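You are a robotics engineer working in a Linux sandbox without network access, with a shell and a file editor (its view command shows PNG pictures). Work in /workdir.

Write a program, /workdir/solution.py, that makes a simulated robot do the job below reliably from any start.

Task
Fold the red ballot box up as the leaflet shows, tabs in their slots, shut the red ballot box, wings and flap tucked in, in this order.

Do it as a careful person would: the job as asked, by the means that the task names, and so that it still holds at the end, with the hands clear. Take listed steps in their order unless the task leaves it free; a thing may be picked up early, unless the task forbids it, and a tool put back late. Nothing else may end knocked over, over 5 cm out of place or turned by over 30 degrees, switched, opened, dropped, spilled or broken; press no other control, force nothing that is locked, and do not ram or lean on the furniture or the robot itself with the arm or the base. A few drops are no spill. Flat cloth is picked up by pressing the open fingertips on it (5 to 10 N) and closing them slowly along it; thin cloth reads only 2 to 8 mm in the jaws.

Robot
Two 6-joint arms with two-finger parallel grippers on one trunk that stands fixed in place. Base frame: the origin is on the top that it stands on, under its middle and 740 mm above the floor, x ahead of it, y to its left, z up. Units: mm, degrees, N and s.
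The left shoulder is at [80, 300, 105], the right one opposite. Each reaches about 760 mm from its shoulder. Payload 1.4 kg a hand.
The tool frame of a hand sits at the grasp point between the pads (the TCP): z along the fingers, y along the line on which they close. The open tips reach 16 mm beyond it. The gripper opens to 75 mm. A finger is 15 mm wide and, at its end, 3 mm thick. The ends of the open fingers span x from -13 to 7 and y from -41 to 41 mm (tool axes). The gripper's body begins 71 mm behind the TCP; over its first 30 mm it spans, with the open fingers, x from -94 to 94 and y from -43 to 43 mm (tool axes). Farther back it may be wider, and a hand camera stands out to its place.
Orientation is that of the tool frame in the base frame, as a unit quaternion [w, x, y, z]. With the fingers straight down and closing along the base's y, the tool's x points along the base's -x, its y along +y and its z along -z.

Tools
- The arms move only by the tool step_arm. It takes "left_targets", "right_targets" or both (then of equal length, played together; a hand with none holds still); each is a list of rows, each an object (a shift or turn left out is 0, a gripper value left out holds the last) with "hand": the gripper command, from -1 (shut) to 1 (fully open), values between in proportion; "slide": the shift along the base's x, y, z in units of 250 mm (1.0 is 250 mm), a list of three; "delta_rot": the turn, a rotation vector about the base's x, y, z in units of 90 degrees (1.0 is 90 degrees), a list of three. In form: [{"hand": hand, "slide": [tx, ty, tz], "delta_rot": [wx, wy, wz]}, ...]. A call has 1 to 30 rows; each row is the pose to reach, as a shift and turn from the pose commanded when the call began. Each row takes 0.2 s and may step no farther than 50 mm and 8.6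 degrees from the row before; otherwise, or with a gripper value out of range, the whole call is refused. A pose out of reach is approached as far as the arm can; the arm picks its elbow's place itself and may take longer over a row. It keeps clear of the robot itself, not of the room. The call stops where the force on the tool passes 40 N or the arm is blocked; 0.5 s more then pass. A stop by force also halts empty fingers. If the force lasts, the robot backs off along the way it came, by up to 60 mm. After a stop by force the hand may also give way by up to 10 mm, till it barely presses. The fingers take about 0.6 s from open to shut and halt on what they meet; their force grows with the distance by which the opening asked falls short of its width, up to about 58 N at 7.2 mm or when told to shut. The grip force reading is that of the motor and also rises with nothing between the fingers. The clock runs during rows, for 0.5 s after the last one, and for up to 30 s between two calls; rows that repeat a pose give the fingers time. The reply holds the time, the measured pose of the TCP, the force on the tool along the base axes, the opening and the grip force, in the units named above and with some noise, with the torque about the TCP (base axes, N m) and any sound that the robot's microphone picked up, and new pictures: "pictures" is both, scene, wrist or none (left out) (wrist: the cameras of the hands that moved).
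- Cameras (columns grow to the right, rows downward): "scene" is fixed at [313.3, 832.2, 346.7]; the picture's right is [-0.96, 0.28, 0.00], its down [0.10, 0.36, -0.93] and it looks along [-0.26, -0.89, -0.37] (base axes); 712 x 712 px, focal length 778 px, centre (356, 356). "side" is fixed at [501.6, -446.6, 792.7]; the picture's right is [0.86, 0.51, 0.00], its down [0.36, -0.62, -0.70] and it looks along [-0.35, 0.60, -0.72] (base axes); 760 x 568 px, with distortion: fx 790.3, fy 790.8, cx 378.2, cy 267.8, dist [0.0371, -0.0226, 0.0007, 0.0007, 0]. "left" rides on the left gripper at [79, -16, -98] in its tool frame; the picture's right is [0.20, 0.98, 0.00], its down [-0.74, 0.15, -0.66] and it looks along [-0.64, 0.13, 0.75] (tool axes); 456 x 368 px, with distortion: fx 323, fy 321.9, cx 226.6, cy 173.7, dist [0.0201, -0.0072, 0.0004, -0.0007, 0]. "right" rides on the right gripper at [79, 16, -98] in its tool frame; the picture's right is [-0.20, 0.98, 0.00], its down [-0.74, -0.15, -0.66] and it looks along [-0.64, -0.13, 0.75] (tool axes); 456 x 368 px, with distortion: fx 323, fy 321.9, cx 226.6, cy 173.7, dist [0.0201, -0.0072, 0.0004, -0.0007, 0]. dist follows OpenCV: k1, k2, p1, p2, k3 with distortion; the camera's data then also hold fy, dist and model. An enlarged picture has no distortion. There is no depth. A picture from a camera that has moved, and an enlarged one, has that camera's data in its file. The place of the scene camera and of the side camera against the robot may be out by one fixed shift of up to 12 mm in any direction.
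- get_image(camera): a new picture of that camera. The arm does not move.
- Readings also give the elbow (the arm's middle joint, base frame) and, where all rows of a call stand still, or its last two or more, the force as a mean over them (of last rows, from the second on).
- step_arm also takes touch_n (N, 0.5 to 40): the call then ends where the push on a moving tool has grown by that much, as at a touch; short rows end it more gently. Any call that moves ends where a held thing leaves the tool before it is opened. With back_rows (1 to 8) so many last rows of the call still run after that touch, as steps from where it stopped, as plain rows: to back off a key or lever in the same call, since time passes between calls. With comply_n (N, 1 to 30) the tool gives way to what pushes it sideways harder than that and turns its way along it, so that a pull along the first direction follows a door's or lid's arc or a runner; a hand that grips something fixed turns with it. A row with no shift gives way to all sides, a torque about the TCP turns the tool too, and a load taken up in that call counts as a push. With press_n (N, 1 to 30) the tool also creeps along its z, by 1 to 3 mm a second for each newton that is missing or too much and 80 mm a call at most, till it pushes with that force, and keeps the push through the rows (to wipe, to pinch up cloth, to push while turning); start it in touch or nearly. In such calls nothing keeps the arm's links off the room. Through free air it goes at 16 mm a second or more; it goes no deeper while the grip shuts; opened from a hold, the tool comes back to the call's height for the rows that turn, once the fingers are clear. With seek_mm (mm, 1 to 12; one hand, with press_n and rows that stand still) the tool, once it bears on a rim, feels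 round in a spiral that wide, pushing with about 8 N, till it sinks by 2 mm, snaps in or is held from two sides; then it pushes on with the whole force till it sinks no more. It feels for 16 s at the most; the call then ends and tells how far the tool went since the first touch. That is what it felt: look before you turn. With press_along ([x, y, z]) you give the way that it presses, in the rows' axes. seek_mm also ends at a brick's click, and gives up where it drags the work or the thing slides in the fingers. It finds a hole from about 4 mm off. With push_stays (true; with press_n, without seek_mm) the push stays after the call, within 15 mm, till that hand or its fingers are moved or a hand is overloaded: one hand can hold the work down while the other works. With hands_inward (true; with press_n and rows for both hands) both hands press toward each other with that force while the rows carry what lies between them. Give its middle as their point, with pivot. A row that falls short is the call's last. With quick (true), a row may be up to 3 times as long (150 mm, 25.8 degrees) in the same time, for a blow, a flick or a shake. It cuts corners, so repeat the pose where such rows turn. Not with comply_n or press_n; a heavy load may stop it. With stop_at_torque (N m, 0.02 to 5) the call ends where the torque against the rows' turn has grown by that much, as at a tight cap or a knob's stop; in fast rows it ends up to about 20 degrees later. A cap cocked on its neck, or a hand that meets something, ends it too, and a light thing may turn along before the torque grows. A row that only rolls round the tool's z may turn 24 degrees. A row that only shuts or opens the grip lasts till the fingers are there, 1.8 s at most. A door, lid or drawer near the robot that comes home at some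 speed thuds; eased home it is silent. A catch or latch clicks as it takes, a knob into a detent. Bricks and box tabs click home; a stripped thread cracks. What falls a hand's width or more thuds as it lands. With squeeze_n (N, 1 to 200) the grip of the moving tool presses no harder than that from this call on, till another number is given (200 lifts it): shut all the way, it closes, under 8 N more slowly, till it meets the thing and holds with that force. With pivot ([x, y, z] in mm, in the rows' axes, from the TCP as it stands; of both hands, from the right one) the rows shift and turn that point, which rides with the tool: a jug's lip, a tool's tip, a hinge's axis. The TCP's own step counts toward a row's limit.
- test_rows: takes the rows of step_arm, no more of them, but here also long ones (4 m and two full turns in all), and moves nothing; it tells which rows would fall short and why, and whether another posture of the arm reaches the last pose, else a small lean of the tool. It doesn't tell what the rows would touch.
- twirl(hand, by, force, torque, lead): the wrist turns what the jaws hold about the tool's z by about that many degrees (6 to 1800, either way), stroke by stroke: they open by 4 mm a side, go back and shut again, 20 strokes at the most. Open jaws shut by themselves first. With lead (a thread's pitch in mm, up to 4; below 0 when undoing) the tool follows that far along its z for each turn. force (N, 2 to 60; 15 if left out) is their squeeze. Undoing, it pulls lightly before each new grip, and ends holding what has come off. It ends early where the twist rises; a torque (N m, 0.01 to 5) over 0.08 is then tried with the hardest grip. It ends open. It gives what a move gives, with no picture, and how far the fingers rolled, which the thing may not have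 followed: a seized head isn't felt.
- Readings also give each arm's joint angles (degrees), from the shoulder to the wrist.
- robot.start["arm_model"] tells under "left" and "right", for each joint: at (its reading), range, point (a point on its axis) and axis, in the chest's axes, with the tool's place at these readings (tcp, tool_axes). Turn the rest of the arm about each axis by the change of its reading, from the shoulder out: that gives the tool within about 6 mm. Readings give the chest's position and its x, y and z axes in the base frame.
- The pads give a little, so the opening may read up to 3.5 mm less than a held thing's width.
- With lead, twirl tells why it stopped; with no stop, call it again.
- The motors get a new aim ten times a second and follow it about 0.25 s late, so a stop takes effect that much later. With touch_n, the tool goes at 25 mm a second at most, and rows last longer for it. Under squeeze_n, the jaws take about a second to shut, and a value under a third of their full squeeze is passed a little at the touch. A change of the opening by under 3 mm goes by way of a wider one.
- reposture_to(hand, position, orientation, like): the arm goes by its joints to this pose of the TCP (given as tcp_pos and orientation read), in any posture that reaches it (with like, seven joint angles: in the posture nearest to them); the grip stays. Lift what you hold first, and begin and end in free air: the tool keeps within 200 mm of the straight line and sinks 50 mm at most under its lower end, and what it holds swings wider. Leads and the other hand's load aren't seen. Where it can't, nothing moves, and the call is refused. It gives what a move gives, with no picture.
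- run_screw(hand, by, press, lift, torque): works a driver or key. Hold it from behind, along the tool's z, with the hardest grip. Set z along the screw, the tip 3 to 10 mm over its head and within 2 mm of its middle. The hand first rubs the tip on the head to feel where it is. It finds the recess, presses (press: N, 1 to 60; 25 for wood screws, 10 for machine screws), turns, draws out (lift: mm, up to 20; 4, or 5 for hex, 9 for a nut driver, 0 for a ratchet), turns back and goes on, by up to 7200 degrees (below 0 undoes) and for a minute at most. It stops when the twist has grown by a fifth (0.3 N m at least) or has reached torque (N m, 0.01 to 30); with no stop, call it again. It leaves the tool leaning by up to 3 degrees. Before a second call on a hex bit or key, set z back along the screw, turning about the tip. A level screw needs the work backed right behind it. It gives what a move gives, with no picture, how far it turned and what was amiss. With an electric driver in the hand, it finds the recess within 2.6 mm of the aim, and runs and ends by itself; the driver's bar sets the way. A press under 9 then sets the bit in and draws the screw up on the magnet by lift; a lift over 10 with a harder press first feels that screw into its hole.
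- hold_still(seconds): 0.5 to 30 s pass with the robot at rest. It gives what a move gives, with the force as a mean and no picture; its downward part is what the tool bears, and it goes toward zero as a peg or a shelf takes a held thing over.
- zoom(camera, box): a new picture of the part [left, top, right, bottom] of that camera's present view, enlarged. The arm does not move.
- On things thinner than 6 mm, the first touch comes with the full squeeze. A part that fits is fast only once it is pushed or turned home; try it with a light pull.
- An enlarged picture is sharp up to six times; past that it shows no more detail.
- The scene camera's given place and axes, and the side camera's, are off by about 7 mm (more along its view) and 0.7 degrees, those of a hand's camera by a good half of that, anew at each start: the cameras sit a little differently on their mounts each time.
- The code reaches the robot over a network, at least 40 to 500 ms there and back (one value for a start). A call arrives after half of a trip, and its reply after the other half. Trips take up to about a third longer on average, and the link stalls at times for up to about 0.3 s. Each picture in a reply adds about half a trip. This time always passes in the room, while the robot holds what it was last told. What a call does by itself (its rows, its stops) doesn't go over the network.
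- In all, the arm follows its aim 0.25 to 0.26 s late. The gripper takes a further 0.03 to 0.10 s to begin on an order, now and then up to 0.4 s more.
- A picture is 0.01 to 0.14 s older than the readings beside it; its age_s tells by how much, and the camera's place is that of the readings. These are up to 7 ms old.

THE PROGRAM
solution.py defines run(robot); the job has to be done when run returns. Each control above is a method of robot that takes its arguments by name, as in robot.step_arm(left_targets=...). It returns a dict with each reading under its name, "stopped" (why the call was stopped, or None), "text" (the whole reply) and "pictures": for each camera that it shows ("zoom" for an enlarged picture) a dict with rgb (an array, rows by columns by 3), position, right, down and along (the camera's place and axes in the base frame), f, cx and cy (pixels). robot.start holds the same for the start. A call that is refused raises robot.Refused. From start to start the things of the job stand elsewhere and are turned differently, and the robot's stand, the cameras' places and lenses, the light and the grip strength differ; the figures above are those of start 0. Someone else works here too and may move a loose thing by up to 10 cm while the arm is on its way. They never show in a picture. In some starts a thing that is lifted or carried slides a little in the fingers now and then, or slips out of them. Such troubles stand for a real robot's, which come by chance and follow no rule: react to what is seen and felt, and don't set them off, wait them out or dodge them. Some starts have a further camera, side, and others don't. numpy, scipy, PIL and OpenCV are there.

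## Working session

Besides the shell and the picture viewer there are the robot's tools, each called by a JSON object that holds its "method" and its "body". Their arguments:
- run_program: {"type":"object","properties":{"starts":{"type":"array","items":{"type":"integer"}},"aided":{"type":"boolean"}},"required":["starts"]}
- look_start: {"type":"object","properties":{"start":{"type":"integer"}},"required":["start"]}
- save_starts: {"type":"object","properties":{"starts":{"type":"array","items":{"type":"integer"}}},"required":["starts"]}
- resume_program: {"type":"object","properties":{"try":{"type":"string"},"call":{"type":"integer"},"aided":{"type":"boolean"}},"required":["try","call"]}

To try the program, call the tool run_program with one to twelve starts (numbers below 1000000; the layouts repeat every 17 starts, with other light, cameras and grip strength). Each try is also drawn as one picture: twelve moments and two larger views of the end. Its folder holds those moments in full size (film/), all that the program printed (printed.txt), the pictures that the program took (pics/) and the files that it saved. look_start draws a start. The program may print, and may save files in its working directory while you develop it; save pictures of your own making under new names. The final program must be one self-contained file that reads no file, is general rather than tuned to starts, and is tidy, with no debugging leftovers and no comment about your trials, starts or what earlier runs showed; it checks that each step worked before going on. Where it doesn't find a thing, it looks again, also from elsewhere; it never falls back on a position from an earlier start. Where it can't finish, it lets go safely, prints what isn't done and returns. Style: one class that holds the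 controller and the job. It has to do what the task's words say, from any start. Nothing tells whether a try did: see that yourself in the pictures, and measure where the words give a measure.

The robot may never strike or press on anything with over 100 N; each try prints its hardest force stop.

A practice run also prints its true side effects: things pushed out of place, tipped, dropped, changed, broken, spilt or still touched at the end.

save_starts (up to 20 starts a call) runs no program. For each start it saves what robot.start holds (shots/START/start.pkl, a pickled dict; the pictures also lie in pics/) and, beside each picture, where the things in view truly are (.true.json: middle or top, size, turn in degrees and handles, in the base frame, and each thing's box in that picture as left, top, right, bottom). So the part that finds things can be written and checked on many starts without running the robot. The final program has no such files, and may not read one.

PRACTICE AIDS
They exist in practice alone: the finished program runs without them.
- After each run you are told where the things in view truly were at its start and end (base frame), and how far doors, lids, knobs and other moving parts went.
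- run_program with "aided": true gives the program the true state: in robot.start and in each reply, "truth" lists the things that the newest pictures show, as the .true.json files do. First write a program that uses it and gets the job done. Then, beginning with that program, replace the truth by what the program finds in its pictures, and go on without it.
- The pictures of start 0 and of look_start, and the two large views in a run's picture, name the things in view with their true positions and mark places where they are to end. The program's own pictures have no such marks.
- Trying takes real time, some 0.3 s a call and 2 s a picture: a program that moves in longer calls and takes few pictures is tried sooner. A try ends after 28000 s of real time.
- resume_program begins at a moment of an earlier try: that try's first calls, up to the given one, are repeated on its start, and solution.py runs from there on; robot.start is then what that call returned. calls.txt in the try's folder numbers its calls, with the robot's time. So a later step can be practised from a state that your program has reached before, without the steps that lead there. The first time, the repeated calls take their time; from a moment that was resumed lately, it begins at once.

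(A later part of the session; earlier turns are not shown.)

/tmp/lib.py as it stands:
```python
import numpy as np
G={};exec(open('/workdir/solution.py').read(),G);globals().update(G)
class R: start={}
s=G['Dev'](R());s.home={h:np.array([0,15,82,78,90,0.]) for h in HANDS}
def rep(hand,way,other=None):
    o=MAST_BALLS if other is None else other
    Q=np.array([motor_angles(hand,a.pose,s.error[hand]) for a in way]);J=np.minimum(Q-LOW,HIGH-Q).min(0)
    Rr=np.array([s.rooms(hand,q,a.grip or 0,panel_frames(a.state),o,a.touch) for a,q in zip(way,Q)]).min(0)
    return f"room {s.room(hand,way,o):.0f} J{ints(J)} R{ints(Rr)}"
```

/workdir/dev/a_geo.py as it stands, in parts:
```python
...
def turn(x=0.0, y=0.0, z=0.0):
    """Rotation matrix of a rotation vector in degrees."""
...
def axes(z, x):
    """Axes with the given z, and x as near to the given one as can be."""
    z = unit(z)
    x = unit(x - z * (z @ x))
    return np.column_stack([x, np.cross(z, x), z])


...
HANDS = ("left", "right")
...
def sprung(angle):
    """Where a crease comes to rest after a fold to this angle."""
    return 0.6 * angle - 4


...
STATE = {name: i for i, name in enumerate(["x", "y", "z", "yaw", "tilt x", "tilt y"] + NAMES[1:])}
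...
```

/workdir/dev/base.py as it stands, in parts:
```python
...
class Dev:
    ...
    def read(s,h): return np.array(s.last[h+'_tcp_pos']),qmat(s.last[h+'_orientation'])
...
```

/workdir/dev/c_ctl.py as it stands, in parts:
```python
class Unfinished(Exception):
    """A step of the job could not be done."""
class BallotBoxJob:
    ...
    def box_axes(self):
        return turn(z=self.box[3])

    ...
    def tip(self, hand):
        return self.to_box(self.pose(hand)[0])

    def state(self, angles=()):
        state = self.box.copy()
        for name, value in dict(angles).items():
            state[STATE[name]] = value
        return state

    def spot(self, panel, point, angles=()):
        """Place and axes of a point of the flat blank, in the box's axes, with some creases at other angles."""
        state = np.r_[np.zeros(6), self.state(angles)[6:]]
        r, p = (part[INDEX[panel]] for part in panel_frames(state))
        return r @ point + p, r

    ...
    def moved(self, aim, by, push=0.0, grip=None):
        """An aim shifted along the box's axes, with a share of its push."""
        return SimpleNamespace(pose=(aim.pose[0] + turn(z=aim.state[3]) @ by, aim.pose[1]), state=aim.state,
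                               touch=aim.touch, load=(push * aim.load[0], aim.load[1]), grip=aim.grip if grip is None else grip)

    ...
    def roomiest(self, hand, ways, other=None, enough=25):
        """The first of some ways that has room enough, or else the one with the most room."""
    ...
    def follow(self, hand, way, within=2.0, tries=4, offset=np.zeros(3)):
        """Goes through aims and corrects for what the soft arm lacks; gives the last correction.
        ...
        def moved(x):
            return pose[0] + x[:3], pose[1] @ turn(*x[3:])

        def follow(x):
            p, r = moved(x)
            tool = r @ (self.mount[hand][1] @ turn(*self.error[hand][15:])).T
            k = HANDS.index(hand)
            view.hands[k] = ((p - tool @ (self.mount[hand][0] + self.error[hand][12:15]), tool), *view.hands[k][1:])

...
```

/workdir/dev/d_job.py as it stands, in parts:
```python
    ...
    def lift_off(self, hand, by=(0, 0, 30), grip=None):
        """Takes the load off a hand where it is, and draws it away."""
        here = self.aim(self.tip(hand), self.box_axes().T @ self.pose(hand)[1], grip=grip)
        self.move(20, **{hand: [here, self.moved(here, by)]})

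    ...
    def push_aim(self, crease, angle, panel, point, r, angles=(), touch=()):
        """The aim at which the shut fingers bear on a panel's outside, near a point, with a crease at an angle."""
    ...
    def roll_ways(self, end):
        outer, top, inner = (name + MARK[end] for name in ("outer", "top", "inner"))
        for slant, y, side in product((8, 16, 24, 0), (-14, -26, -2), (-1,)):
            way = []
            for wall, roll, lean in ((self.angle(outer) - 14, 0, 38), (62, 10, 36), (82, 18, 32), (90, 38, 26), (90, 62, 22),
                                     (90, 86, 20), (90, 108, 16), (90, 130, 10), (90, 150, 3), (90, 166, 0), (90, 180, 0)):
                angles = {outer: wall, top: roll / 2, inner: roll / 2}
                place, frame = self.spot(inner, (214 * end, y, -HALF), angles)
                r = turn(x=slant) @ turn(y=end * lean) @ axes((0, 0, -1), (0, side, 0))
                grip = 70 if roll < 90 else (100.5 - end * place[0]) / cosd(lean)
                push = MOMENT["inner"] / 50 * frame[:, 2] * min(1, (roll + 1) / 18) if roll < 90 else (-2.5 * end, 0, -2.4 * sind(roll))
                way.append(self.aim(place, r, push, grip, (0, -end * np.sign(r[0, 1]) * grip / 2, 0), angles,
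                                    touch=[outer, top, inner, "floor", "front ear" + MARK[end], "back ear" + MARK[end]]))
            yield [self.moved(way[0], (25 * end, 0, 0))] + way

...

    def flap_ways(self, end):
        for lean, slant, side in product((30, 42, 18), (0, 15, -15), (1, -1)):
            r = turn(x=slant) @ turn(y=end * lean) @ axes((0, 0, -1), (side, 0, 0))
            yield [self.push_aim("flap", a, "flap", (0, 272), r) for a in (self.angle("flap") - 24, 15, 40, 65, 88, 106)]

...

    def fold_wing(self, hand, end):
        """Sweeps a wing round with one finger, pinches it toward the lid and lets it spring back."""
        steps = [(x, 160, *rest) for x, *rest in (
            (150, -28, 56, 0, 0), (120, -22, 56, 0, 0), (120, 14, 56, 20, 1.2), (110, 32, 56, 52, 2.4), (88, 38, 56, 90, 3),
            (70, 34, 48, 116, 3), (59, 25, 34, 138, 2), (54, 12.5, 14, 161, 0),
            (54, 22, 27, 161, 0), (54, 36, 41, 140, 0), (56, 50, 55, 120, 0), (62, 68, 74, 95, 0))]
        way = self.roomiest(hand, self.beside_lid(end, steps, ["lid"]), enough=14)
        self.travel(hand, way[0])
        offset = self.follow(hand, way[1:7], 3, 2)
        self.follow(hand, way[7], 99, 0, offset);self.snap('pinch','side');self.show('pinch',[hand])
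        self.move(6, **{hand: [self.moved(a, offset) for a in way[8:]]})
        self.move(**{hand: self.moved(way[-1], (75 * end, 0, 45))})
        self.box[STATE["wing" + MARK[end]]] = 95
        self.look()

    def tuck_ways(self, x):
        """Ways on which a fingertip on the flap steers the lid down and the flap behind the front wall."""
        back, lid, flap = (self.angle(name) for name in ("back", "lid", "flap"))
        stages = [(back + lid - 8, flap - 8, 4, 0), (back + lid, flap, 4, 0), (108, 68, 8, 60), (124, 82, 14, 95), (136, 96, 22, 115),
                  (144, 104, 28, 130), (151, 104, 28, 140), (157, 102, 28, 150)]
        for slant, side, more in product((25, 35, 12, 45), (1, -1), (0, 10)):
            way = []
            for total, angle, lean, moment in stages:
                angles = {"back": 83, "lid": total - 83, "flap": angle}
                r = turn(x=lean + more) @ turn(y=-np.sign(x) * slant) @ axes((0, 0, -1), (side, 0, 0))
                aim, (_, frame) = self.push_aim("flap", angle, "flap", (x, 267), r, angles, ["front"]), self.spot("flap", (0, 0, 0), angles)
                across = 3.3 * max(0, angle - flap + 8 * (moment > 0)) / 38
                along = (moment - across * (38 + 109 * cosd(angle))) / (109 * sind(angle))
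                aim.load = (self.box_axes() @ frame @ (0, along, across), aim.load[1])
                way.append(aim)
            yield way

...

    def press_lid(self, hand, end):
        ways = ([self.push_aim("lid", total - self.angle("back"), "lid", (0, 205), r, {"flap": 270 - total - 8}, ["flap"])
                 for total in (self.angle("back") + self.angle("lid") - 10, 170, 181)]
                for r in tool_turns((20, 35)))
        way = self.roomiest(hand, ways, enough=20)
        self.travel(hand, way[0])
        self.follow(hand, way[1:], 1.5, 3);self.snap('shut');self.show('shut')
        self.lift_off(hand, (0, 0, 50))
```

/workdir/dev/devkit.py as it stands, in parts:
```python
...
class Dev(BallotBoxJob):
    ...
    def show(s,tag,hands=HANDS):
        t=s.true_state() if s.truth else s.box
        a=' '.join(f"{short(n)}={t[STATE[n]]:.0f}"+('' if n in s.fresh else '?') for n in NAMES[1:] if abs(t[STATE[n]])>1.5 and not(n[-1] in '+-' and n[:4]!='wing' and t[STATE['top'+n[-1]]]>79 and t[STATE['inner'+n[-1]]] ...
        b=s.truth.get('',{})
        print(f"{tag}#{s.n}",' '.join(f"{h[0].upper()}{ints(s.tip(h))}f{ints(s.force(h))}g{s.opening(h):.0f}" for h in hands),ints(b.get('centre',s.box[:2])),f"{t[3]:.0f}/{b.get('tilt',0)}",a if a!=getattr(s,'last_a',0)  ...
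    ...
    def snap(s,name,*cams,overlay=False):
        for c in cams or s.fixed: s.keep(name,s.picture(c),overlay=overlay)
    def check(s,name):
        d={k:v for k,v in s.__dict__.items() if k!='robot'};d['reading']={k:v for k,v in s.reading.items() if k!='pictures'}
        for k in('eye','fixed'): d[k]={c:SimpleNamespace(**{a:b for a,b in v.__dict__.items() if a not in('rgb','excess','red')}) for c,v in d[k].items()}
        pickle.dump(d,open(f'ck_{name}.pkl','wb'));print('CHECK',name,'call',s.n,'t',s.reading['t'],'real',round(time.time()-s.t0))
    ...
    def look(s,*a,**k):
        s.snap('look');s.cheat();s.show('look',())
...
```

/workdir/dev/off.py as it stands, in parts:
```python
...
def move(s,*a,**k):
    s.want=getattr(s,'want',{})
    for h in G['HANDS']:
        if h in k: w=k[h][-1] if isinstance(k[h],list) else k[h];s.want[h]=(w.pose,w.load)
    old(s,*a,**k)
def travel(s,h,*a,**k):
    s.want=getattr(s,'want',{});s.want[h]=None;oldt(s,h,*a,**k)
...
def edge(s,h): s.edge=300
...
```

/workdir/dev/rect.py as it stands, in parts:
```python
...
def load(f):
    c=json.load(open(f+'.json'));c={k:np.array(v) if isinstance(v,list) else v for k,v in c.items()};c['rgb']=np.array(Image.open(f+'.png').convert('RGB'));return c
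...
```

View /workdir/pics/m.png

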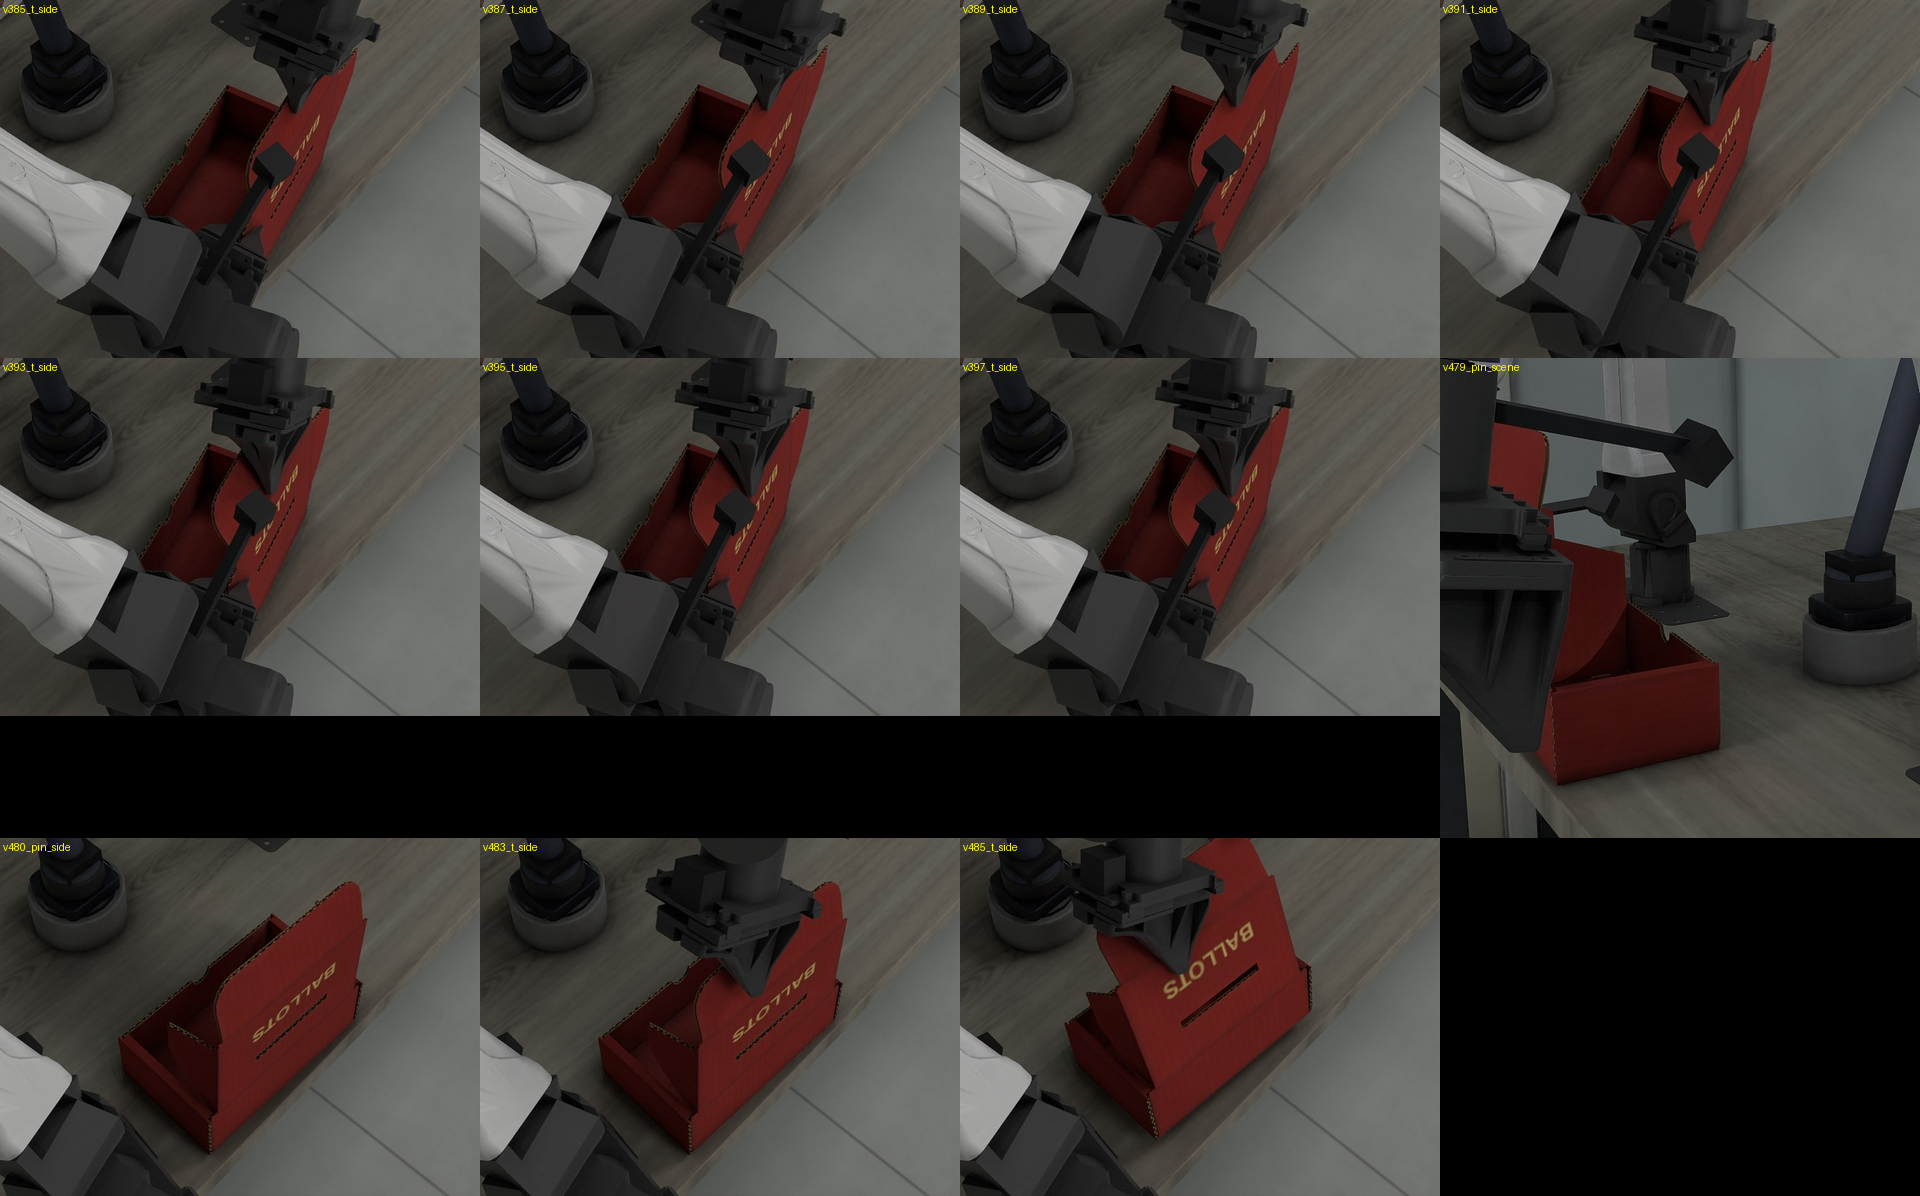

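```bash
cd /workdir
python3 - <<'E'
p='/workdir/dev/d_job.py';t=open(p).read()
a=t.index("    def flap_ways(self, end):");b=t.index("    def fold_wing(self")
t=t[:a]+t[b:]
a=t.index("    def tuck_ways(self, x):");b=t.index("    def press_lid(self")
t=t[:a]+'''    def pin_side(self, hand, end):
        """Presses the box down by the top of a side wall, leaning out of the lid's way."""
        r = turn(y=end * 32) @ axes((0, 0, -1), (0, -1, 0))
        for x in (93.5, 91.5, 95.5):
            aim = self.aim((x * end, -5, 67), r, (0, 0, -22), 0)
            self.travel(hand, self.moved(aim, (0, 0, 25)))
            offset = self.follow(hand, self.moved(aim, (0, 0, 5)), 1.2, 3) - (0, 0, 3)
            for share in (0, 0.3, 1):
                self.move(8, hold=2, **{hand: self.moved(aim, offset, share)});self.show('pin',[hand])
                if self.tip(hand)[2] < 58:
                    break
            else:
                return
            self.lift_off(hand, (0, 0, 40))
            self.look()
        raise Unfinished("the box could not be held down")

    def flap_ways(self, x, stages):
        """Ways of a fingertip on the flap.

        A stage gives the angles of back wall, lid over the level, and flap; how far from the crease the finger bears;
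        and its push across the flap and toward the crease."""
        for slant, side, most in product((25, 35, 12, 45), (1, -1), (30, 20)):
            way = []
            for back, rise, angle, radius, across, along in stages:
                angles = {"back": back, "lid": 180 - back - rise, "flap": angle}
                r = (turn(x=np.clip(75 - rise, 4, most)) @ turn(y=-np.sign(x) * slant) @ axes((0, 0, -1), (side, 0, 0)))
                aim = self.push_aim("flap", angle, "flap", (x, 228.7 + radius), r, angles, ["front"])
                aim.load = (self.box_axes() @ self.spot("flap", (0, 0, 0), angles)[1] @ (0, -along, across), aim.load[1])
                way.append(aim)
            yield way

    def steer(self, hand, end, stages):
        way = self.roomiest(hand, self.flap_ways(40 * end, stages), enough=18)
        self.travel(hand, way[0])
        offset = np.zeros(3)
        self.verbose=2
        for aim in way[1:]:
            offset = self.follow(hand, aim, 3.5, 2 if aim.load[0].any() else 0, offset)
        self.verbose=0

    def crease_flap(self, hand, end):
        """Lowers the lid and bends the flap down over the front wall's edge."""
        back, flap = self.angle("back"), self.angle("flap")
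        rise = 180 - back - self.angle("lid")
        self.steer(hand, end, [(back, rise + 10, flap, 42, 0, 0)]
                   + [(90, a, flap, 44, 1.3, 0) for a in (75, 55, 35, 18) if a < rise]
                   + [(89, 3, flap, 45, 2, 0), (88, 4, 28, 45, 5.5, 1), (86, 7, 50, 45, 6, 2), (85, 11, 66, 45, 5.5, 2),
                      (84, 17, 76, 45, 4.8, 2), (84, 23, 84, 45, 4.6, 1.5), (84, 27, 62, 45, 0, 0), (85, 36, 35, 45, 0, 0)])
        self.box[[STATE["back"], STATE["lid"], STATE["flap"]]] = 85, 58, sprung(84)
        self.lift_off(hand, (-30 * end, 0, 20))

    def tuck_flap(self, hand, end):
        """Bends the flap further and steers its edge down behind the front wall."""
        back, flap = self.angle("back"), self.angle("flap")
        rise = 180 - back - self.angle("lid")
        self.steer(hand, end, [(back, rise + 4, flap - 12, 37, 0, 0), (85, rise - 6, flap + 12, 37, 1.2, 0.5),
                               (84, 27, 74, 37, 3, 1.2), (83, 30, 88, 37, 4.8, 1.2), (83, 34, 102, 37, 5.2, 0.8),
                               (83, 29, 103, 37, 5, 0), (83, 23, 100, 37, 4.6, -0.5)])
        self.lift_off(hand, (0, -35, 10))
        self.box[[STATE["back"], STATE["lid"], STATE["flap"]]] = 83, 74, 96

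'''+t[b:]
open(p,'w').write(t)
E
cat > dev/exp.py <<'E'
def run(robot):
    s=Dev(robot);s.home={h:np.array([0,15,82,78,90,0.]) for h in HANDS}
    s.pin_side('right',1);s.snap('pin','side');s.check('pin')
    s.crease_flap('left',1);s.look();s.check('creased')
    s.tuck_flap('left',1);s.look();s.check('tucked')
    s.press_lid('left',1)
    s.lift_off('right',(20,0,40))
    for h in HANDS: s.travel(h,s.home[h])
    s.look()
E
./mk 048 wings && python3 dev/off.py; cat > /tmp/s5.py <<'E'
exec(open('/tmp/lib.py').read())
for side in (1,-1):
  for sl in (0,15,-15):
    r=turn(x=sl)@turn(y=32)@axes((0,0,-1),(0,side,0))
    print(side,sl,rep('right',[s.aim((93.5,-5,67),r,(0,0,-22),0,angles={'lid':L},touch=[n+'+' for n in ("outer", "top", "inner", "front ear", "back ear")]) for L in (0,20,40,60)]))
E
python3 /tmp/s5.py
```

```text
/workdir/runs/048_start11/ck_wings.pkl call 471
 plan left [41,118,27,52,70,26] z [57,41,-71] x [-82,29,-50] q [83,-12,120,32,108,-24] 0.1s
 plan left [126,140,66,34,110,23] z [42,45,-78] x [-91,21,-37] q [80,0,121,28,115,-23] 0.0s
 plan left [50,194,59,45,104,37] z [-0,34,-94] x [-0,-94,-34] q [64,12,102,61,107,62] 0.0s
1 0 room -36 J[132,55,31,44,62,-12] R[59,144,144,105,8]
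1 15 room -28 J[120,45,22,53,79,-7] R[47,117,117,92,8]
1 -15 room -56 J[141,68,40,32,50,-19] R[77,168,168,103,8]
-1 0 room 8 J[148,76,43,45,57,85] R[97,162,162,105,8]
-1 15 room 8 J[142,63,35,54,67,82] R[80,135,135,104,8]
-1 -15 room 8 J[152,89,51,34,50,88] R[106,191,191,95,8]
```

{"method": "resume_program", "body": {"try": "048_start11", "call": 471, "aided": true}}

```text
start 11: the program ran to its end; ended at 932 s after 97 calls; force stops 0; side effects: none; picture: runs/049_start11/film.png
truly, at the start (base frame, mm): red ballot box middle [186.0, 17.0, 2.0], turned 80.0 degrees; red ballot box right inner wall middle [223.0, 212.0, 2.0], turned to 0.0 degrees (shut 90.0, open 0.0); red ballot box right front ear middle [293.0, 119.0, 2.0], turned to -0.0 degrees (shut 90.0, open 0.0); red ballot box right wall top middle [216.0, 179.0, 2.0], turned to 0.0 degrees (shut 90.0, open 0.0); red ballot box left front ear middle [250.0, -117.0, 2.0], turned to -0.0 degrees (shut 90.0, open 0.0); red ballot box right outer wall middle [210.0, 144.0, 2.0], turned to -0.0 degrees (shut 90.0, open 0.0); red ballot box left inner wall middle [150.0, -179.0, 2.0], turned to 0.0 degrees (shut 90.0, open 0.0); red ballot box left wall top middle [157.0, -146.0, 2.0], turned to 0.0 degrees (shut 90.0, open 0.0); red ballot box left outer wall middle [163.0, -111.0, 2.0], turned to -0.0 degrees (shut 90.0, open 0.0); red ballot box right back ear middle [123.0, 150.0, 2.0], turned to -0.0 degrees (shut 90.0, open 0.0); red ballot box front wall middle [273.0, 1.0, 2.0], turned to 0.0 degrees (shut 90.0, open 0.0); red ballot box left back ear middle [80.0, -86.0, 2.0], turned to 0.0 degrees (shut 90.0, open 0.0); red ballot box right lid wing middle [34.0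, 157.0, 2.0], turned to 0.0 degrees (shut 90.0, open 0.0); red ballot box back wall middle [100.0, 32.0, 2.0], turned to -0.0 degrees (shut 90.0, open 0.0)
truly, at the end (base frame, mm): red ballot box middle [241.0, -3.0, 2.0], turned -95.0 degrees; red ballot box right back ear middle [265.0, -101.0, 32.0], turned to 89.5 degrees (shut 90.0, open 0.0); red ballot box left wall top middle [249.0, 92.0, 65.0], turned to 85.6 degrees (shut 90.0, open 0.0); red ballot box right wall top middle [234.0, -98.0, 65.0], turned to 82.3 degrees (shut 90.0, open 0.0); red ballot box left lid wing middle [246.0, 84.0, 76.0], turned to 89.1 degrees (shut 90.0, open 0.0); red ballot box right lid wing middle [232.0, -91.0, 76.0], turned to 88.2 degrees (shut 90.0, open 0.0); red ballot box left outer wall middle [249.0, 95.0, 33.0], turned to 89.6 degrees (shut 90.0, open 0.0); red ballot box right outer wall middle [233.0, -102.0, 33.0], turned to 89.6 degrees (shut 90.0, open 0.0); red ballot box left inner wall middle [248.0, 88.0, 34.0], turned to 93.8 degrees (shut 90.0, open 0.0); red ballot box right inner wall middle [234.0, -94.0, 34.0], turned to 97.0 degrees (shut 90.0, open 0.0); red ballot box left front ear middle [218.0, 94.0, 31.0], turned to 89.5 degrees (shut 90.0, open 0.0); red ballot box back wall middle [297.0, -8.0, 33.0], turned to 90.0 degrees (shut 90.0, open 0.0); red ballot box lid middle [252.0, -4.0, 96.0], turned to 56.0 degrees (shut 90.0, open 0.0); red ballot box tuck flap middle [180.0, 2.0, 134.0], turned to 18.0 degrees (shut 90.0, open 0.0); red ballot box front wall middle [185.0, 1.0, 33.0], turned to 91.1 degrees (shut 90.0, open 0.0)
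truly, parts that move: red ballot box right inner wall turns from 90 (shut) to 0 (open) degrees: 0 at the start, 0 to 98.4 on the way, 97 at the end; red ballot box right front ear turns from 90 (shut) to 0 (open) degrees: -0 at the start, -0 to -0 on the way, -0 at the end; red ballot box right wall top turns from 90 (shut) to 0 (open) degrees: 0 at the start, 0 to 82.8 on the way, 82.3 at the end; red ballot box left front ear turns from 90 (shut) to 0 (open) degrees: -0 at the start, -0 to 89.5 on the way, 89.5 at the end; red ballot box right outer wall turns from 90 (shut) to 0 (open) degrees: -0 at the start, -0 to 90.4 on the way, 89.6 at the end; red ballot box left inner wall turns from 90 (shut) to 0 (open) degrees: 0 at the start, 0 to 94 on the way, 93.8 at the end; red ballot box left wall top turns from 90 (shut) to 0 (open) degrees: 0 at the start, 0 to 85.6 on the way, 85.6 at the end; red ballot box left outer wall turns from 90 (shut) to 0 (open) degrees: -0 at the start, -0 to 89.6 on the way, 89.6 at the end
3,-9,5]g0 [235,-4,2] -93/0 F=91 B=91 L=87 P=36 w+=89 w-=89
 lack[-3,2,-3]off[1,6,-2]#509 L[43,-78,55]f[-3,-10,6]g0 [235,-4,2] -93/0 F=91 B=91 L=87 P=40 w+=89 w-=89
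 lack[-3,6,5]off[-2,8,-5]#511 L[43,-76,56]f[-2,-11,4]g0 [235,-4,2] -93/0 F=91 B=91 L=87 P=41 w+=89 w-=89
 lack[-4,4,2]off[-5,13,-1]#513 L[44,-73,58]f[-2,-10,3]g0 [236,-4,2] -93/0 F=91 B=91 L=87 P=39 w+=89 w-=89
 lack[-0,-15,-8]off[-8,17,1]#515 L[40,-54,69]f[0,-4,1]g0 [241,-5,2] -95/0 F=91 B=89 L=88 P=20 w+=88 w-=89
 lack[11,-28,-4]off[-8,7,-6]#517 L[29,-36,74]f[-1,1,2]g0 [241,-5,2] -95/0 F=91 B=89 L=87 P=20 w+=88 w-=89
 lack[5,-18,-1]off[1,-3,-9]#519 L[35,-46,71]f[-2,1,1]g0 [241,-5,2] -95/0 F=91 B=89 L=89 P=20 w+=88 w-=89
 lack[2,-9,-0]off[5,-12,-10]#521 L[38,-55,70]f[0,-0,2]g0 [241,-5,2] -95/0 F=91 B=90 L=88 P=20 w+=88 w-=89
 lack[-5,14,13]off[6,-19,-10]#523 L[45,-88,80]f[-0,-1,-1]g0 [241,-5,2] -95/0 F=91 B=90 L=80 P=20 w+=88 w-=89
 lack[-2,11,7]off[3,-10,-1]#525 L[42,-82,128]f[0,-0,-1]g0 [241,-5,2] -95/0 F=91 B=90 L=61 P=20 w+=89 w-=89
look#528  [241,-5,2] -95/0 F=91 B=90 L=56 P=20 w+=89 w-=89
CHECK creased call 528 t 881.2 real 123
 lack[2,-2,-1]off[0,0,0]#531 L[38,-70,119]f[-1,0,0]g0 [241,-5,2] -95/0 F=91 B=90 L=64 P=20 w+=89 w-=89
 lack[0,-7,-9]off[0,0,0]#533 L[40,-56,99]f[-1,-2,2]g0 [241,-5,2] -95/0 F=91 B=90 L=73 P=20 w+=88 w-=89
 lack[0,-5,-2]off[0,-5,-7]#535 L[40,-57,92]f[1,0,2]g0 [241,-5,2] -95/0 F=91 B=90 L=77 P=20 w+=88 w-=89
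 lack[1,-4,-1]off[1,-10,-9]#537 L[39,-59,91]f[-1,0,1]g0 [241,-5,2] -95/0 
 lack[2,1,1]off[1,-13,-10]#539 L[38,-55,89]f[0,-1,1]g0 [241,-5,2] -95/0 F=91 B=90 L=78 P=20 w+=88 w-=89
 lack[8,-4,3]off[1,-13,-10]#541 L[32,-40,89]f[-1,-0,0]g0 [241,-5,2] -95/0 F=91 B=90 L=77 P=20 w+=88 w-=89
 lack[1,-5,-2]off[7,-16,-7]#543 L[39,-39,94]f[-1,-0,0]g0 [241,-5,2] -95/0 F=91 B=90 L=73 P=20 w+=88 w-=89
 lack[-1,-2,-2]off[8,-20,-8]#545 L[41,-43,95]f[-1,0,2]g0 [241,-5,2] -95/0 F=91 B=90 L=74 P=20 w+=88 w-=89
 lack[-3,-1,-5]off[8,-20,-8]#547 L[43,-45,88]f[0,1,2]g0 [241,-5,2] -95/0 F=91 B=90 L=78 P=20 w+=88 w-=89
 lack[-1,-1,-1]off[6,-21,-12]#549 L[41,-45,84]f[-0,-0,1]g0 [241,-5,2] -95/0 F=91 B=90 L=80 P=20 w+=88 w-=89
 lack[-2,1,-0]off[6,-21,-12]#551 L[42,-50,72]f[0,0,2]g0 [241,-5,2] -95/0 F=91 B=90 L=87 P=20 w+=88 w-=89
look#554  [241,-5,2] -95/0 F=91 B=91 L=80 P=20 w+=88 w-=89
CHECK tucked call 554 t 907.1 real 168
shut#562 L[-1,-29,69]f[-1,1,9]g0 R[87,-7,68]f[-0,-0,24]g0 [241,-5,2] -95/0 F=91 B=90 L=89 P=18 w+=88 w-=89
look#568  [241,-3,2] -95/0 F=91 B=90 L=56 P=18 w+=88 w-=89
```

```bash
cd /workdir && cut -c1-130 runs/049_start11/printed.txt | sed 's/ F=90//; s/ w+=.*//' | head -48
```

```text
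pin#475 R[93,-5,67]f[1,0,2]g0 [234,-4,2] -93/0 
pin#476 R[91,-4,68]f[1,0,10]g0 [234,-4,2] -93/0 
pin#477 R[87,-7,69]f[-0,-1,24]g0 [234,-4,2] -93/0 
CHECK pin call 478 t 827.6 real 13
 lack[2,-1,4]off[0,0,0]#481 L[38,12,207]f[1,1,1]g0 [234,-4,2] -93/0 B=91 L=13 P=14
 lack[2,-0,2]off[1,-1,3]#483 L[38,12,209]f[-1,2,-1]g0 [234,-4,2] -93/0 B=91 L=12 P=14
 lack[-1,-4,-2]off[1,-1,3]#485 L[41,-32,189]f[1,2,1]g0 [234,-4,2] -93/0 B=91 L=30 P=17
 lack[-0,-0,-0]off[1,-4,1]#487 L[40,-36,187]f[1,1,2]g0 [234,-4,2] -93/0 B=91 L=32 P=17
 lack[-1,1,-0]off[1,-4,1]#489 L[41,-73,148]f[1,1,2]g0 [234,-4,2] -93/0 B=91 L=52 P=17
 lack[-1,2,-5]off[1,-4,1]#491 L[41,-92,112]f[-0,-1,3]g0 [234,-4,2] -93/0 B=91 L=67 P=17
 lack[-1,2,-1]off[0,-2,-3]#493 L[41,-92,108]f[0,-1,3]g0 [234,-4,2] -93/0 B=91 L=69 P=17
 lack[0,2,1]off[0,-2,-3]#495 L[40,-98,66]f[0,1,2]g0 [234,-4,2] -93/0 B=91 L=85 P=17
 lack[2,1,3]off[0,-2,-3]#497 L[38,-95,56]f[1,-2,4]g0 [234,-4,2] -93/0 B=91 L=87 P=25
 lack[2,1,3]off[2,-1,-1]#499 L[38,-94,56]f[-0,-3,3]g0 [234,-4,2] -93/0 B=91 L=87 P=26
 lack[2,1,3]off[4,-1,2]#501 L[38,-94,56]f[-1,-3,2]g0 [234,-4,2] -92/0 
 lack[0,2,-3]off[5,0,5]#503 L[40,-86,54]f[-2,-7,4]g0 [234,-4,2] -92/0 F=91 B=91 L=87 P=32
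 lack[-3,5,-5]off[5,0,5]#505 L[43,-80,56]f[-3,-8,3]g0 [234,-4,2] -93/0 F=91 B=91 L=87 P=34
 lack[-3,3,-4]off[3,4,1]#507 L[43,-79,56]f[-3,-9,5]g0 [235,-4,2] -93/0 F=91 B=91 L=87 P=36
 lack[-3,2,-3]off[1,6,-2]#509 L[43,-78,55]f[-3,-10,6]g0 [235,-4,2] -93/0 F=91 B=91 L=87 P=40
 lack[-3,6,5]off[-2,8,-5]#511 L[43,-76,56]f[-2,-11,4]g0 [235,-4,2] -93/0 F=91 B=91 L=87 P=41
 lack[-4,4,2]off[-5,13,-1]#513 L[44,-73,58]f[-2,-10,3]g0 [236,-4,2] -93/0 F=91 B=91 L=87 P=39
 lack[-0,-15,-8]off[-8,17,1]#515 L[40,-54,69]f[0,-4,1]g0 [241,-5,2] -95/0 F=91 B=89 L=88 P=20
 lack[11,-28,-4]off[-8,7,-6]#517 L[29,-36,74]f[-1,1,2]g0 [241,-5,2] -95/0 F=91 B=89 L=87 P=20
 lack[5,-18,-1]off[1,-3,-9]#519 L[35,-46,71]f[-2,1,1]g0 [241,-5,2] -95/0 F=91 B=89 L=89 P=20
 lack[2,-9,-0]off[5,-12,-10]#521 L[38,-55,70]f[0,-0,2]g0 [241,-5,2] -95/0 F=91 B=90 L=88 P=20
 lack[-5,14,13]off[6,-19,-10]#523 L[45,-88,80]f[-0,-1,-1]g0 [241,-5,2] -95/0 F=91 B=90 L=80 P=20
 lack[-2,11,7]off[3,-10,-1]#525 L[42,-82,128]f[0,-0,-1]g0 [241,-5,2] -95/0 F=91 B=90 L=61 P=20
look#528  [241,-5,2] -95/0 F=91 B=90 L=56 P=20
CHECK creased call 528 t 881.2 real 123
 lack[2,-2,-1]off[0,0,0]#531 L[38,-70,119]f[-1,0,0]g0 [241,-5,2] -95/0 F=91 B=90 L=64 P=20
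 lack[0,-7,-9]off[0,0,0]#533 L[40,-56,99]f[-1,-2,2]g0 [241,-5,2] -95/0 F=91 B=90 L=73 P=20
 lack[0,-5,-2]off[0,-5,-7]#535 L[40,-57,92]f[1,0,2]g0 [241,-5,2] -95/0 F=91 B=90 L=77 P=20
 lack[1,-4,-1]off[1,-10,-9]#537 L[39,-59,91]f[-1,0,1]g0 [241,-5,2] -95/0 
 lack[2,1,1]off[1,-13,-10]#539 L[38,-55,89]f[0,-1,1]g0 [241,-5,2] -95/0 F=91 B=90 L=78 P=20
 lack[8,-4,3]off[1,-13,-10]#541 L[32,-40,89]f[-1,-0,0]g0 [241,-5,2] -95/0 F=91 B=90 L=77 P=20
 lack[1,-5,-2]off[7,-16,-7]#543 L[39,-39,94]f[-1,-0,0]g0 [241,-5,2] -95/0 F=91 B=90 L=73 P=20
 lack[-1,-2,-2]off[8,-20,-8]#545 L[41,-43,95]f[-1,0,2]g0 [241,-5,2] -95/0 F=91 B=90 L=74 P=20
 lack[-3,-1,-5]off[8,-20,-8]#547 L[43,-45,88]f[0,1,2]g0 [241,-5,2] -95/0 F=91 B=90 L=78 P=20
 lack[-1,-1,-1]off[6,-21,-12]#549 L[41,-45,84]f[-0,-0,1]g0 [241,-5,2] -95/0 F=91 B=90 L=80 P=20
 lack[-2,1,-0]off[6,-21,-12]#551 L[42,-50,72]f[0,0,2]g0 [241,-5,2] -95/0 F=91 B=90 L=87 P=20
look#554  [241,-5,2] -95/0 F=91 B=91 L=80 P=20
CHECK tucked call 554 t 907.1 real 168
shut#562 L[-1,-29,69]f[-1,1,9]g0 R[87,-7,68]f[-0,-0,24]g0 [241,-5,2] -95/0 F=91 B=90 L=89 P=18
look#568  [241,-3,2] -95/0 F=91 B=90 L=56 P=18
```

```bash
cd /workdir && python3 - <<'E'
p='/workdir/dev/d_job.py';t=open(p).read()
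a=t.index("                   + [(89, 3, flap, 45, 2, 0)");b=t.index("        self.box[[STATE[\"back\"], STATE[\"lid\"], STATE[\"flap\"]]] = 85")
t=t[:a]+"""                   + [(90, 2, flap, 46, 2, 0), (90, 2, 18, 46, 5, 0), (90, 2, 32, 46, 5.5, 0), (90, 3, 45, 46, 5.5, 0),
                      (90, 5, 57, 46, 5.5, 0), (90, 8, 70, 46, 5.5, 0.5), (89, 13, 79, 46, 5.2, 1), (88, 18, 85, 46, 5, 1.2),
                      (88, 22, 62, 46, 0, 0), (88, 36, 35, 46, 0, 0)])
"""+t[b:]
t=t.replace("""            offset = self.follow(hand, aim, 3.5, 2 if aim.load[0].any() else 0, offset)
""","""            self.verbose=2 if aim.state[STATE['lid']]>50 else 0
            offset = self.follow(hand, aim, 3.5, 2 if aim.load[0].any() else 0, offset)
""")
open(p,'w').write(t)
p='/workdir/dev/devkit.py';t=open(p).read()
t=t.replace("""and not(n[-1] in '+-' and n[:4]!='wing' and""","""and not(n[:4]=='wing' and 85<t[STATE[n]]<93 and tag[0]==' ') and not(n=='front' and 88<t[STATE[n]]<92) and not(n[-1] in '+-' and n[:4]!='wing' and""")
open(p,'w').write(t)
E
sed -i "/s.pin_side/d" dev/exp.py; ./mk 049 pin && python3 dev/off.py
```

```text
/workdir/runs/049_start11/ck_pin.pkl call 478
 plan left [41,117,23,49,61,30] z [57,41,-71] x [-82,29,-50] q [84,-12,120,32,108,-23] 0.2s
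 plan left [126,140,66,59,110,23] z [42,45,-78] x [-91,21,-37] q [80,0,121,28,115,-23] 0.0s
 plan left [48,125,111,23,104,39] z [-0,34,-94] x [-100,0,0] q [73,18,97,61,108,-18] 0.0s
```

{"method": "resume_program", "body": {"try": "049_start11", "call": 478, "aided": true}}

```text
start 11: the program ran to its end; ended at 945 s after 101 calls; force stops 0; side effects: none; picture: runs/050_start11/film.png
truly, at the start (base frame, mm): red ballot box middle [186.0, 17.0, 2.0], turned 80.0 degrees; red ballot box right inner wall middle [223.0, 212.0, 2.0], turned to 0.0 degrees (shut 90.0, open 0.0); red ballot box right front ear middle [293.0, 119.0, 2.0], turned to -0.0 degrees (shut 90.0, open 0.0); red ballot box right wall top middle [216.0, 179.0, 2.0], turned to 0.0 degrees (shut 90.0, open 0.0); red ballot box left front ear middle [250.0, -117.0, 2.0], turned to -0.0 degrees (shut 90.0, open 0.0); red ballot box right outer wall middle [210.0, 144.0, 2.0], turned to -0.0 degrees (shut 90.0, open 0.0); red ballot box left inner wall middle [150.0, -179.0, 2.0], turned to 0.0 degrees (shut 90.0, open 0.0); red ballot box left wall top middle [157.0, -146.0, 2.0], turned to 0.0 degrees (shut 90.0, open 0.0); red ballot box left outer wall middle [163.0, -111.0, 2.0], turned to -0.0 degrees (shut 90.0, open 0.0); red ballot box right back ear middle [123.0, 150.0, 2.0], turned to -0.0 degrees (shut 90.0, open 0.0); red ballot box front wall middle [273.0, 1.0, 2.0], turned to 0.0 degrees (shut 90.0, open 0.0); red ballot box left back ear middle [80.0, -86.0, 2.0], turned to 0.0 degrees (shut 90.0, open 0.0); red ballot box right lid wing middle [34.0, 157.0, 2.0], turned to 0.0 degrees (shut 90.0, open 0.0); red ballot box back wall middle [100.0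, 32.0, 2.0], turned to -0.0 degrees (shut 90.0, open 0.0)
truly, at the end (base frame, mm): red ballot box middle [241.0, -3.0, 2.0], turned -95.0 degrees; red ballot box right back ear middle [267.0, -101.0, 34.0], turned to 89.5 degrees (shut 90.0, open 0.0); red ballot box left wall top middle [249.0, 92.0, 65.0], turned to 85.6 degrees (shut 90.0, open 0.0); red ballot box left back ear middle [284.0, 89.0, 34.0], turned to 89.6 degrees (shut 90.0, open 0.0); red ballot box left lid wing middle [253.0, 84.0, 79.0], turned to 89.1 degrees (shut 90.0, open 0.0); red ballot box right lid wing middle [237.0, -91.0, 79.0], turned to 88.2 degrees (shut 90.0, open 0.0); red ballot box right wall top middle [233.0, -98.0, 65.0], turned to 82.3 degrees (shut 90.0, open 0.0); red ballot box left outer wall middle [250.0, 95.0, 33.0], turned to 89.6 degrees (shut 90.0, open 0.0); red ballot box right outer wall middle [232.0, -101.0, 33.0], turned to 89.6 degrees (shut 90.0, open 0.0); red ballot box left inner wall middle [249.0, 88.0, 34.0], turned to 93.8 degrees (shut 90.0, open 0.0); red ballot box right inner wall middle [233.0, -94.0, 34.0], turned to 97.0 degrees (shut 90.0, open 0.0); red ballot box lid middle [259.0, -5.0, 98.0], turned to 58.6 degrees (shut 90.0, open 0.0); red ballot box back wall middle [300.0, -8.0, 33.0], turned to 84.6 degrees (shut 90.0, open 0.0); red ballot box tuck flap middle [188.0, 2.0, 135.0], turned to 25.8 degrees (shut 90.0, open 0.0); red ballot box front wall middle [185.0, 2.0, 33.0], turned to 91.1 degrees (shut 90.0, open 0.0)
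truly, parts that move: red ballot box right inner wall turns from 90 (shut) to 0 (open) degrees: 0 at the start, 0 to 98.4 on the way, 97 at the end; red ballot box right front ear turns from 90 (shut) to 0 (open) degrees: -0 at the start, -0 to 89.9 on the way, 89.5 at the end; red ballot box right wall top turns from 90 (shut) to 0 (open) degrees: 0 at the start, 0 to 82.8 on the way, 82.3 at the end; red ballot box left front ear turns from 90 (shut) to 0 (open) degrees: -0 at the start, -0 to -0 on the way, -0 at the end; red ballot box right outer wall turns from 90 (shut) to 0 (open) degrees: -0 at the start, -0 to 90.4 on the way, 89.6 at the end; red ballot box left inner wall turns from 90 (shut) to 0 (open) degrees: 0 at the start, 0 to 93.9 on the way, 93.8 at the end; red ballot box left wall top turns from 90 (shut) to 0 (open) degrees: 0 at the start, 0 to 85.6 on the way, 85.6 at the end; red ballot box left outer wall turns from 90 (shut) to 0 (open) degrees: -0 at the start, -0 to 89.6 on the way, 89.6 at the end
,10]#510 L[37,-89,41]f[-4,-5,5]g0 [234,-4,2] -92/0 B=91 L=86 P=48
 lack[2,2,2]off[24,0,10]#512 L[38,-87,39]f[-5,-6,5]g0 [234,-4,2] -92/0 B=91 L=86 P=52
 lack[2,1,3]off[25,2,12]#514 L[38,-86,39]f[-5,-5,4]g0 [234,-4,2] -92/0 B=91 L=86 P=54
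 lack[2,6,5]off[25,3,14]#516 L[38,-85,37]f[-4,-9,3]g0 [234,-4,2] -93/0 B=91 L=86 P=57
 lack[1,5,5]off[25,8,18]#518 L[39,-83,37]f[-5,-9,3]g0 [234,-4,2] -93/0 B=91 L=86 P=59
 lack[1,4,4]off[25,12,22]#520 L[39,-82,37]f[-3,-7,1]g0 [235,-4,2] -93/0 B=91 L=86 P=60
 lack[-14,-5,-12]off[25,15,25]#522 L[54,-67,61]f[-2,-6,1]g0 [236,-5,2] -93/0 B=88 L=87 P=54
 lack[-14,-6,-12]off[15,10,15]#524 L[54,-67,62]f[1,-5,3]g0 [236,-5,2] -93/0 B=87 L=87 P=53
 lack[-13,-6,-12]off[6,6,6]#526 L[53,-66,62]f[-0,-5,3]g0 [236,-5,2] -93/0 
 lack[-9,-3,-6]off[-4,1,-4]#528 L[49,-65,64]f[2,-4,2]g0 [236,-5,2] -93/0 B=87 L=89 P=45
 lack[-4,-5,-8]off[-11,-2,-8]#530 L[44,-63,66]f[1,-3,3]g0 [236,-5,2] -93/0 B=87 L=89 P=41
 lack[-4,-5,-8]off[-15,-6,-14]#532 L[44,-63,66]f[3,-1,2]g0 [236,-5,2] -93/0 
 lack[17,7,22]off[-18,-10,-20]#534 L[23,-88,58]f[0,0,1]g0 [236,-5,2] -93/0 B=88 L=86 P=37
 lack[9,4,14]off[-8,-4,-11]#536 L[31,-79,121]f[0,-1,-1]g0 [236,-5,2] -93/0 B=88 L=62 P=34
look#539  [236,-5,2] -93/0 B=88 L=56 P=34 w+=89 w-=89
CHECK creased call 539 t 893.0 real 114
 lack[1,-0,-3]off[0,0,0]#542 L[39,-69,117]f[-1,1,1]g0 [236,-5,2] -93/0 B=88 L=64 P=34
 lack[-0,-4,-6]off[0,0,0]#544 L[40,-59,96]f[0,-2,2]g0 [237,-5,2] -93/0 B=86 L=76 P=38
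 lack[-0,-4,-3]off[-0,-3,-4]#546 L[40,-59,93]f[0,-1,1]g0 [237,-5,2] -93/0 B=86 L=78 P=37
 lack[-0,-3,-1]off[-0,-6,-7]#548 L[40,-60,91]f[0,-1,2]g0 [237,-5,2] -93/0 B=86 L=79 P=37
 lack[1,-2,1]off[-0,-6,-7]#550 L[39,-52,89]f[-0,-2,1]g0 [237,-5,2] -93/0 B=85 L=82 P=36
 lack[2,0,4]off[-0,-6,-7]#552 L[38,-45,89]f[-0,-4,1]g0 [237,-5,2] -93/0 B=84 L=85 P=34
 lack[4,-8,-2]off[1,-6,-4]#554 L[36,-36,94]f[-2,-0,1]g0 [237,-5,2] -93/0 B=84 L=80 P=34
 lack[4,-8,-3]off[4,-13,-5]#556 L[36,-37,96]f[-1,1,0]g0 [237,-5,2] -93/0 B=84 L=79 P=34
 lack[-3,-1,-6]off[7,-19,-8]#558 L[43,-45,88]f[1,0,2]g0 [237,-5,2] -93/0 B=84 L=84 P=34
 lack[0,-0,1]off[5,-20,-12]#560 L[40,-46,82]f[-0,1,2]g0 [237,-5,2] -93/0 B=84 L=88 P=34
 lack[-1,1,-1]off[5,-20,-12]#562 L[41,-50,73]f[-0,0,4]g0 [237,-5,2] -93/0 B=84 L=92 P=30
look#565  [237,-5,2] -93/0 B=85 L=83 P=31 w+=88 w-=89
CHECK tucked call 565 t 920.0 real 157
shut#573 L[-0,-21,70]f[-3,2,10]g0 R[87,-6,68]f[-1,-1,24]g0 [241,-4,2] -95/0 B=84 L=93 P=16 w+=88 w-=89
look#579  [241,-3,2] -95/0 B=85 L=59 P=26 w+=88 w-=89
```

```bash
cd /workdir && head -14 runs/050_start11/printed.txt | cut -c1-110; ./v 4 480 'v(49[5-9]|50|51[048]|522)' '050*'
```

```text
 lack[-2,1,-2]off[1,-3,3]#486 L[42,-73,150]f[2,2,2]g0 [234,-4,2] -93/0 B=91 L=51 P=18
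 lack[-3,1,-7]off[1,-3,3]#488 L[43,-92,115]f[-1,0,2]g0 [234,-4,2] -93/0 B=91 L=66 P=18
 lack[1,1,2]off[-1,-2,-3]#490 L[39,-92,105]f[1,0,1]g0 [234,-4,2] -93/0 B=91 L=70 P=18
 lack[2,-0,1]off[-1,-2,-3]#492 L[38,-98,64]f[1,0,2]g0 [234,-4,2] -93/0 B=91 L=86 P=17
 lack[4,-1,5]off[-1,-2,-3]#494 L[36,-98,56]f[1,-0,3]g0 [234,-4,2] -93/0 B=91 L=87 P=24
 lack[4,-1,5]off[2,-2,1]#496 L[36,-98,56]f[-1,-0,4]g0 [234,-4,2] -93/0 B=91 L=87 P=25
 lack[4,-0,4]off[6,-3,5]#498 L[36,-98,57]f[-1,-0,2]g0 [234,-4,2] -93/0 B=91 L=87 P=23
 lack[4,0,-1]off[9,-3,9]#500 L[36,-95,51]f[-3,-1,4]g0 [234,-4,2] -93/0 B=91 L=87 P=30
 lack[4,-1,2]off[12,-3,8]#502 L[36,-94,48]f[-4,-2,4]g0 [234,-4,2] -92/0 B=91 L=87 P=34
 lack[4,-1,2]off[15,-4,9]#504 L[36,-94,48]f[-3,-2,4]g0 [234,-4,2] -92/0 B=91 L=87 P=35
 lack[3,2,-2]off[18,-5,11]#506 L[37,-93,45]f[-3,-3,5]g0 [234,-4,2] -92/0 B=91 L=87 P=39
 lack[3,0,1]off[21,-3,10]#508 L[37,-90,43]f[-4,-4,5]g0 [234,-4,2] -92/0 B=91 L=87 P=44
 lack[3,4,1]off[21,-3,10]#510 L[37,-89,41]f[-4,-5,5]g0 [234,-4,2] -92/0 B=91 L=86 P=48
 lack[2,2,2]off[24,0,10]#512 L[38,-87,39]f[-5,-6,5]g0 [234,-4,2] -92/0 B=91 L=86 P=52
/workdir/runs/050_start11 11
```

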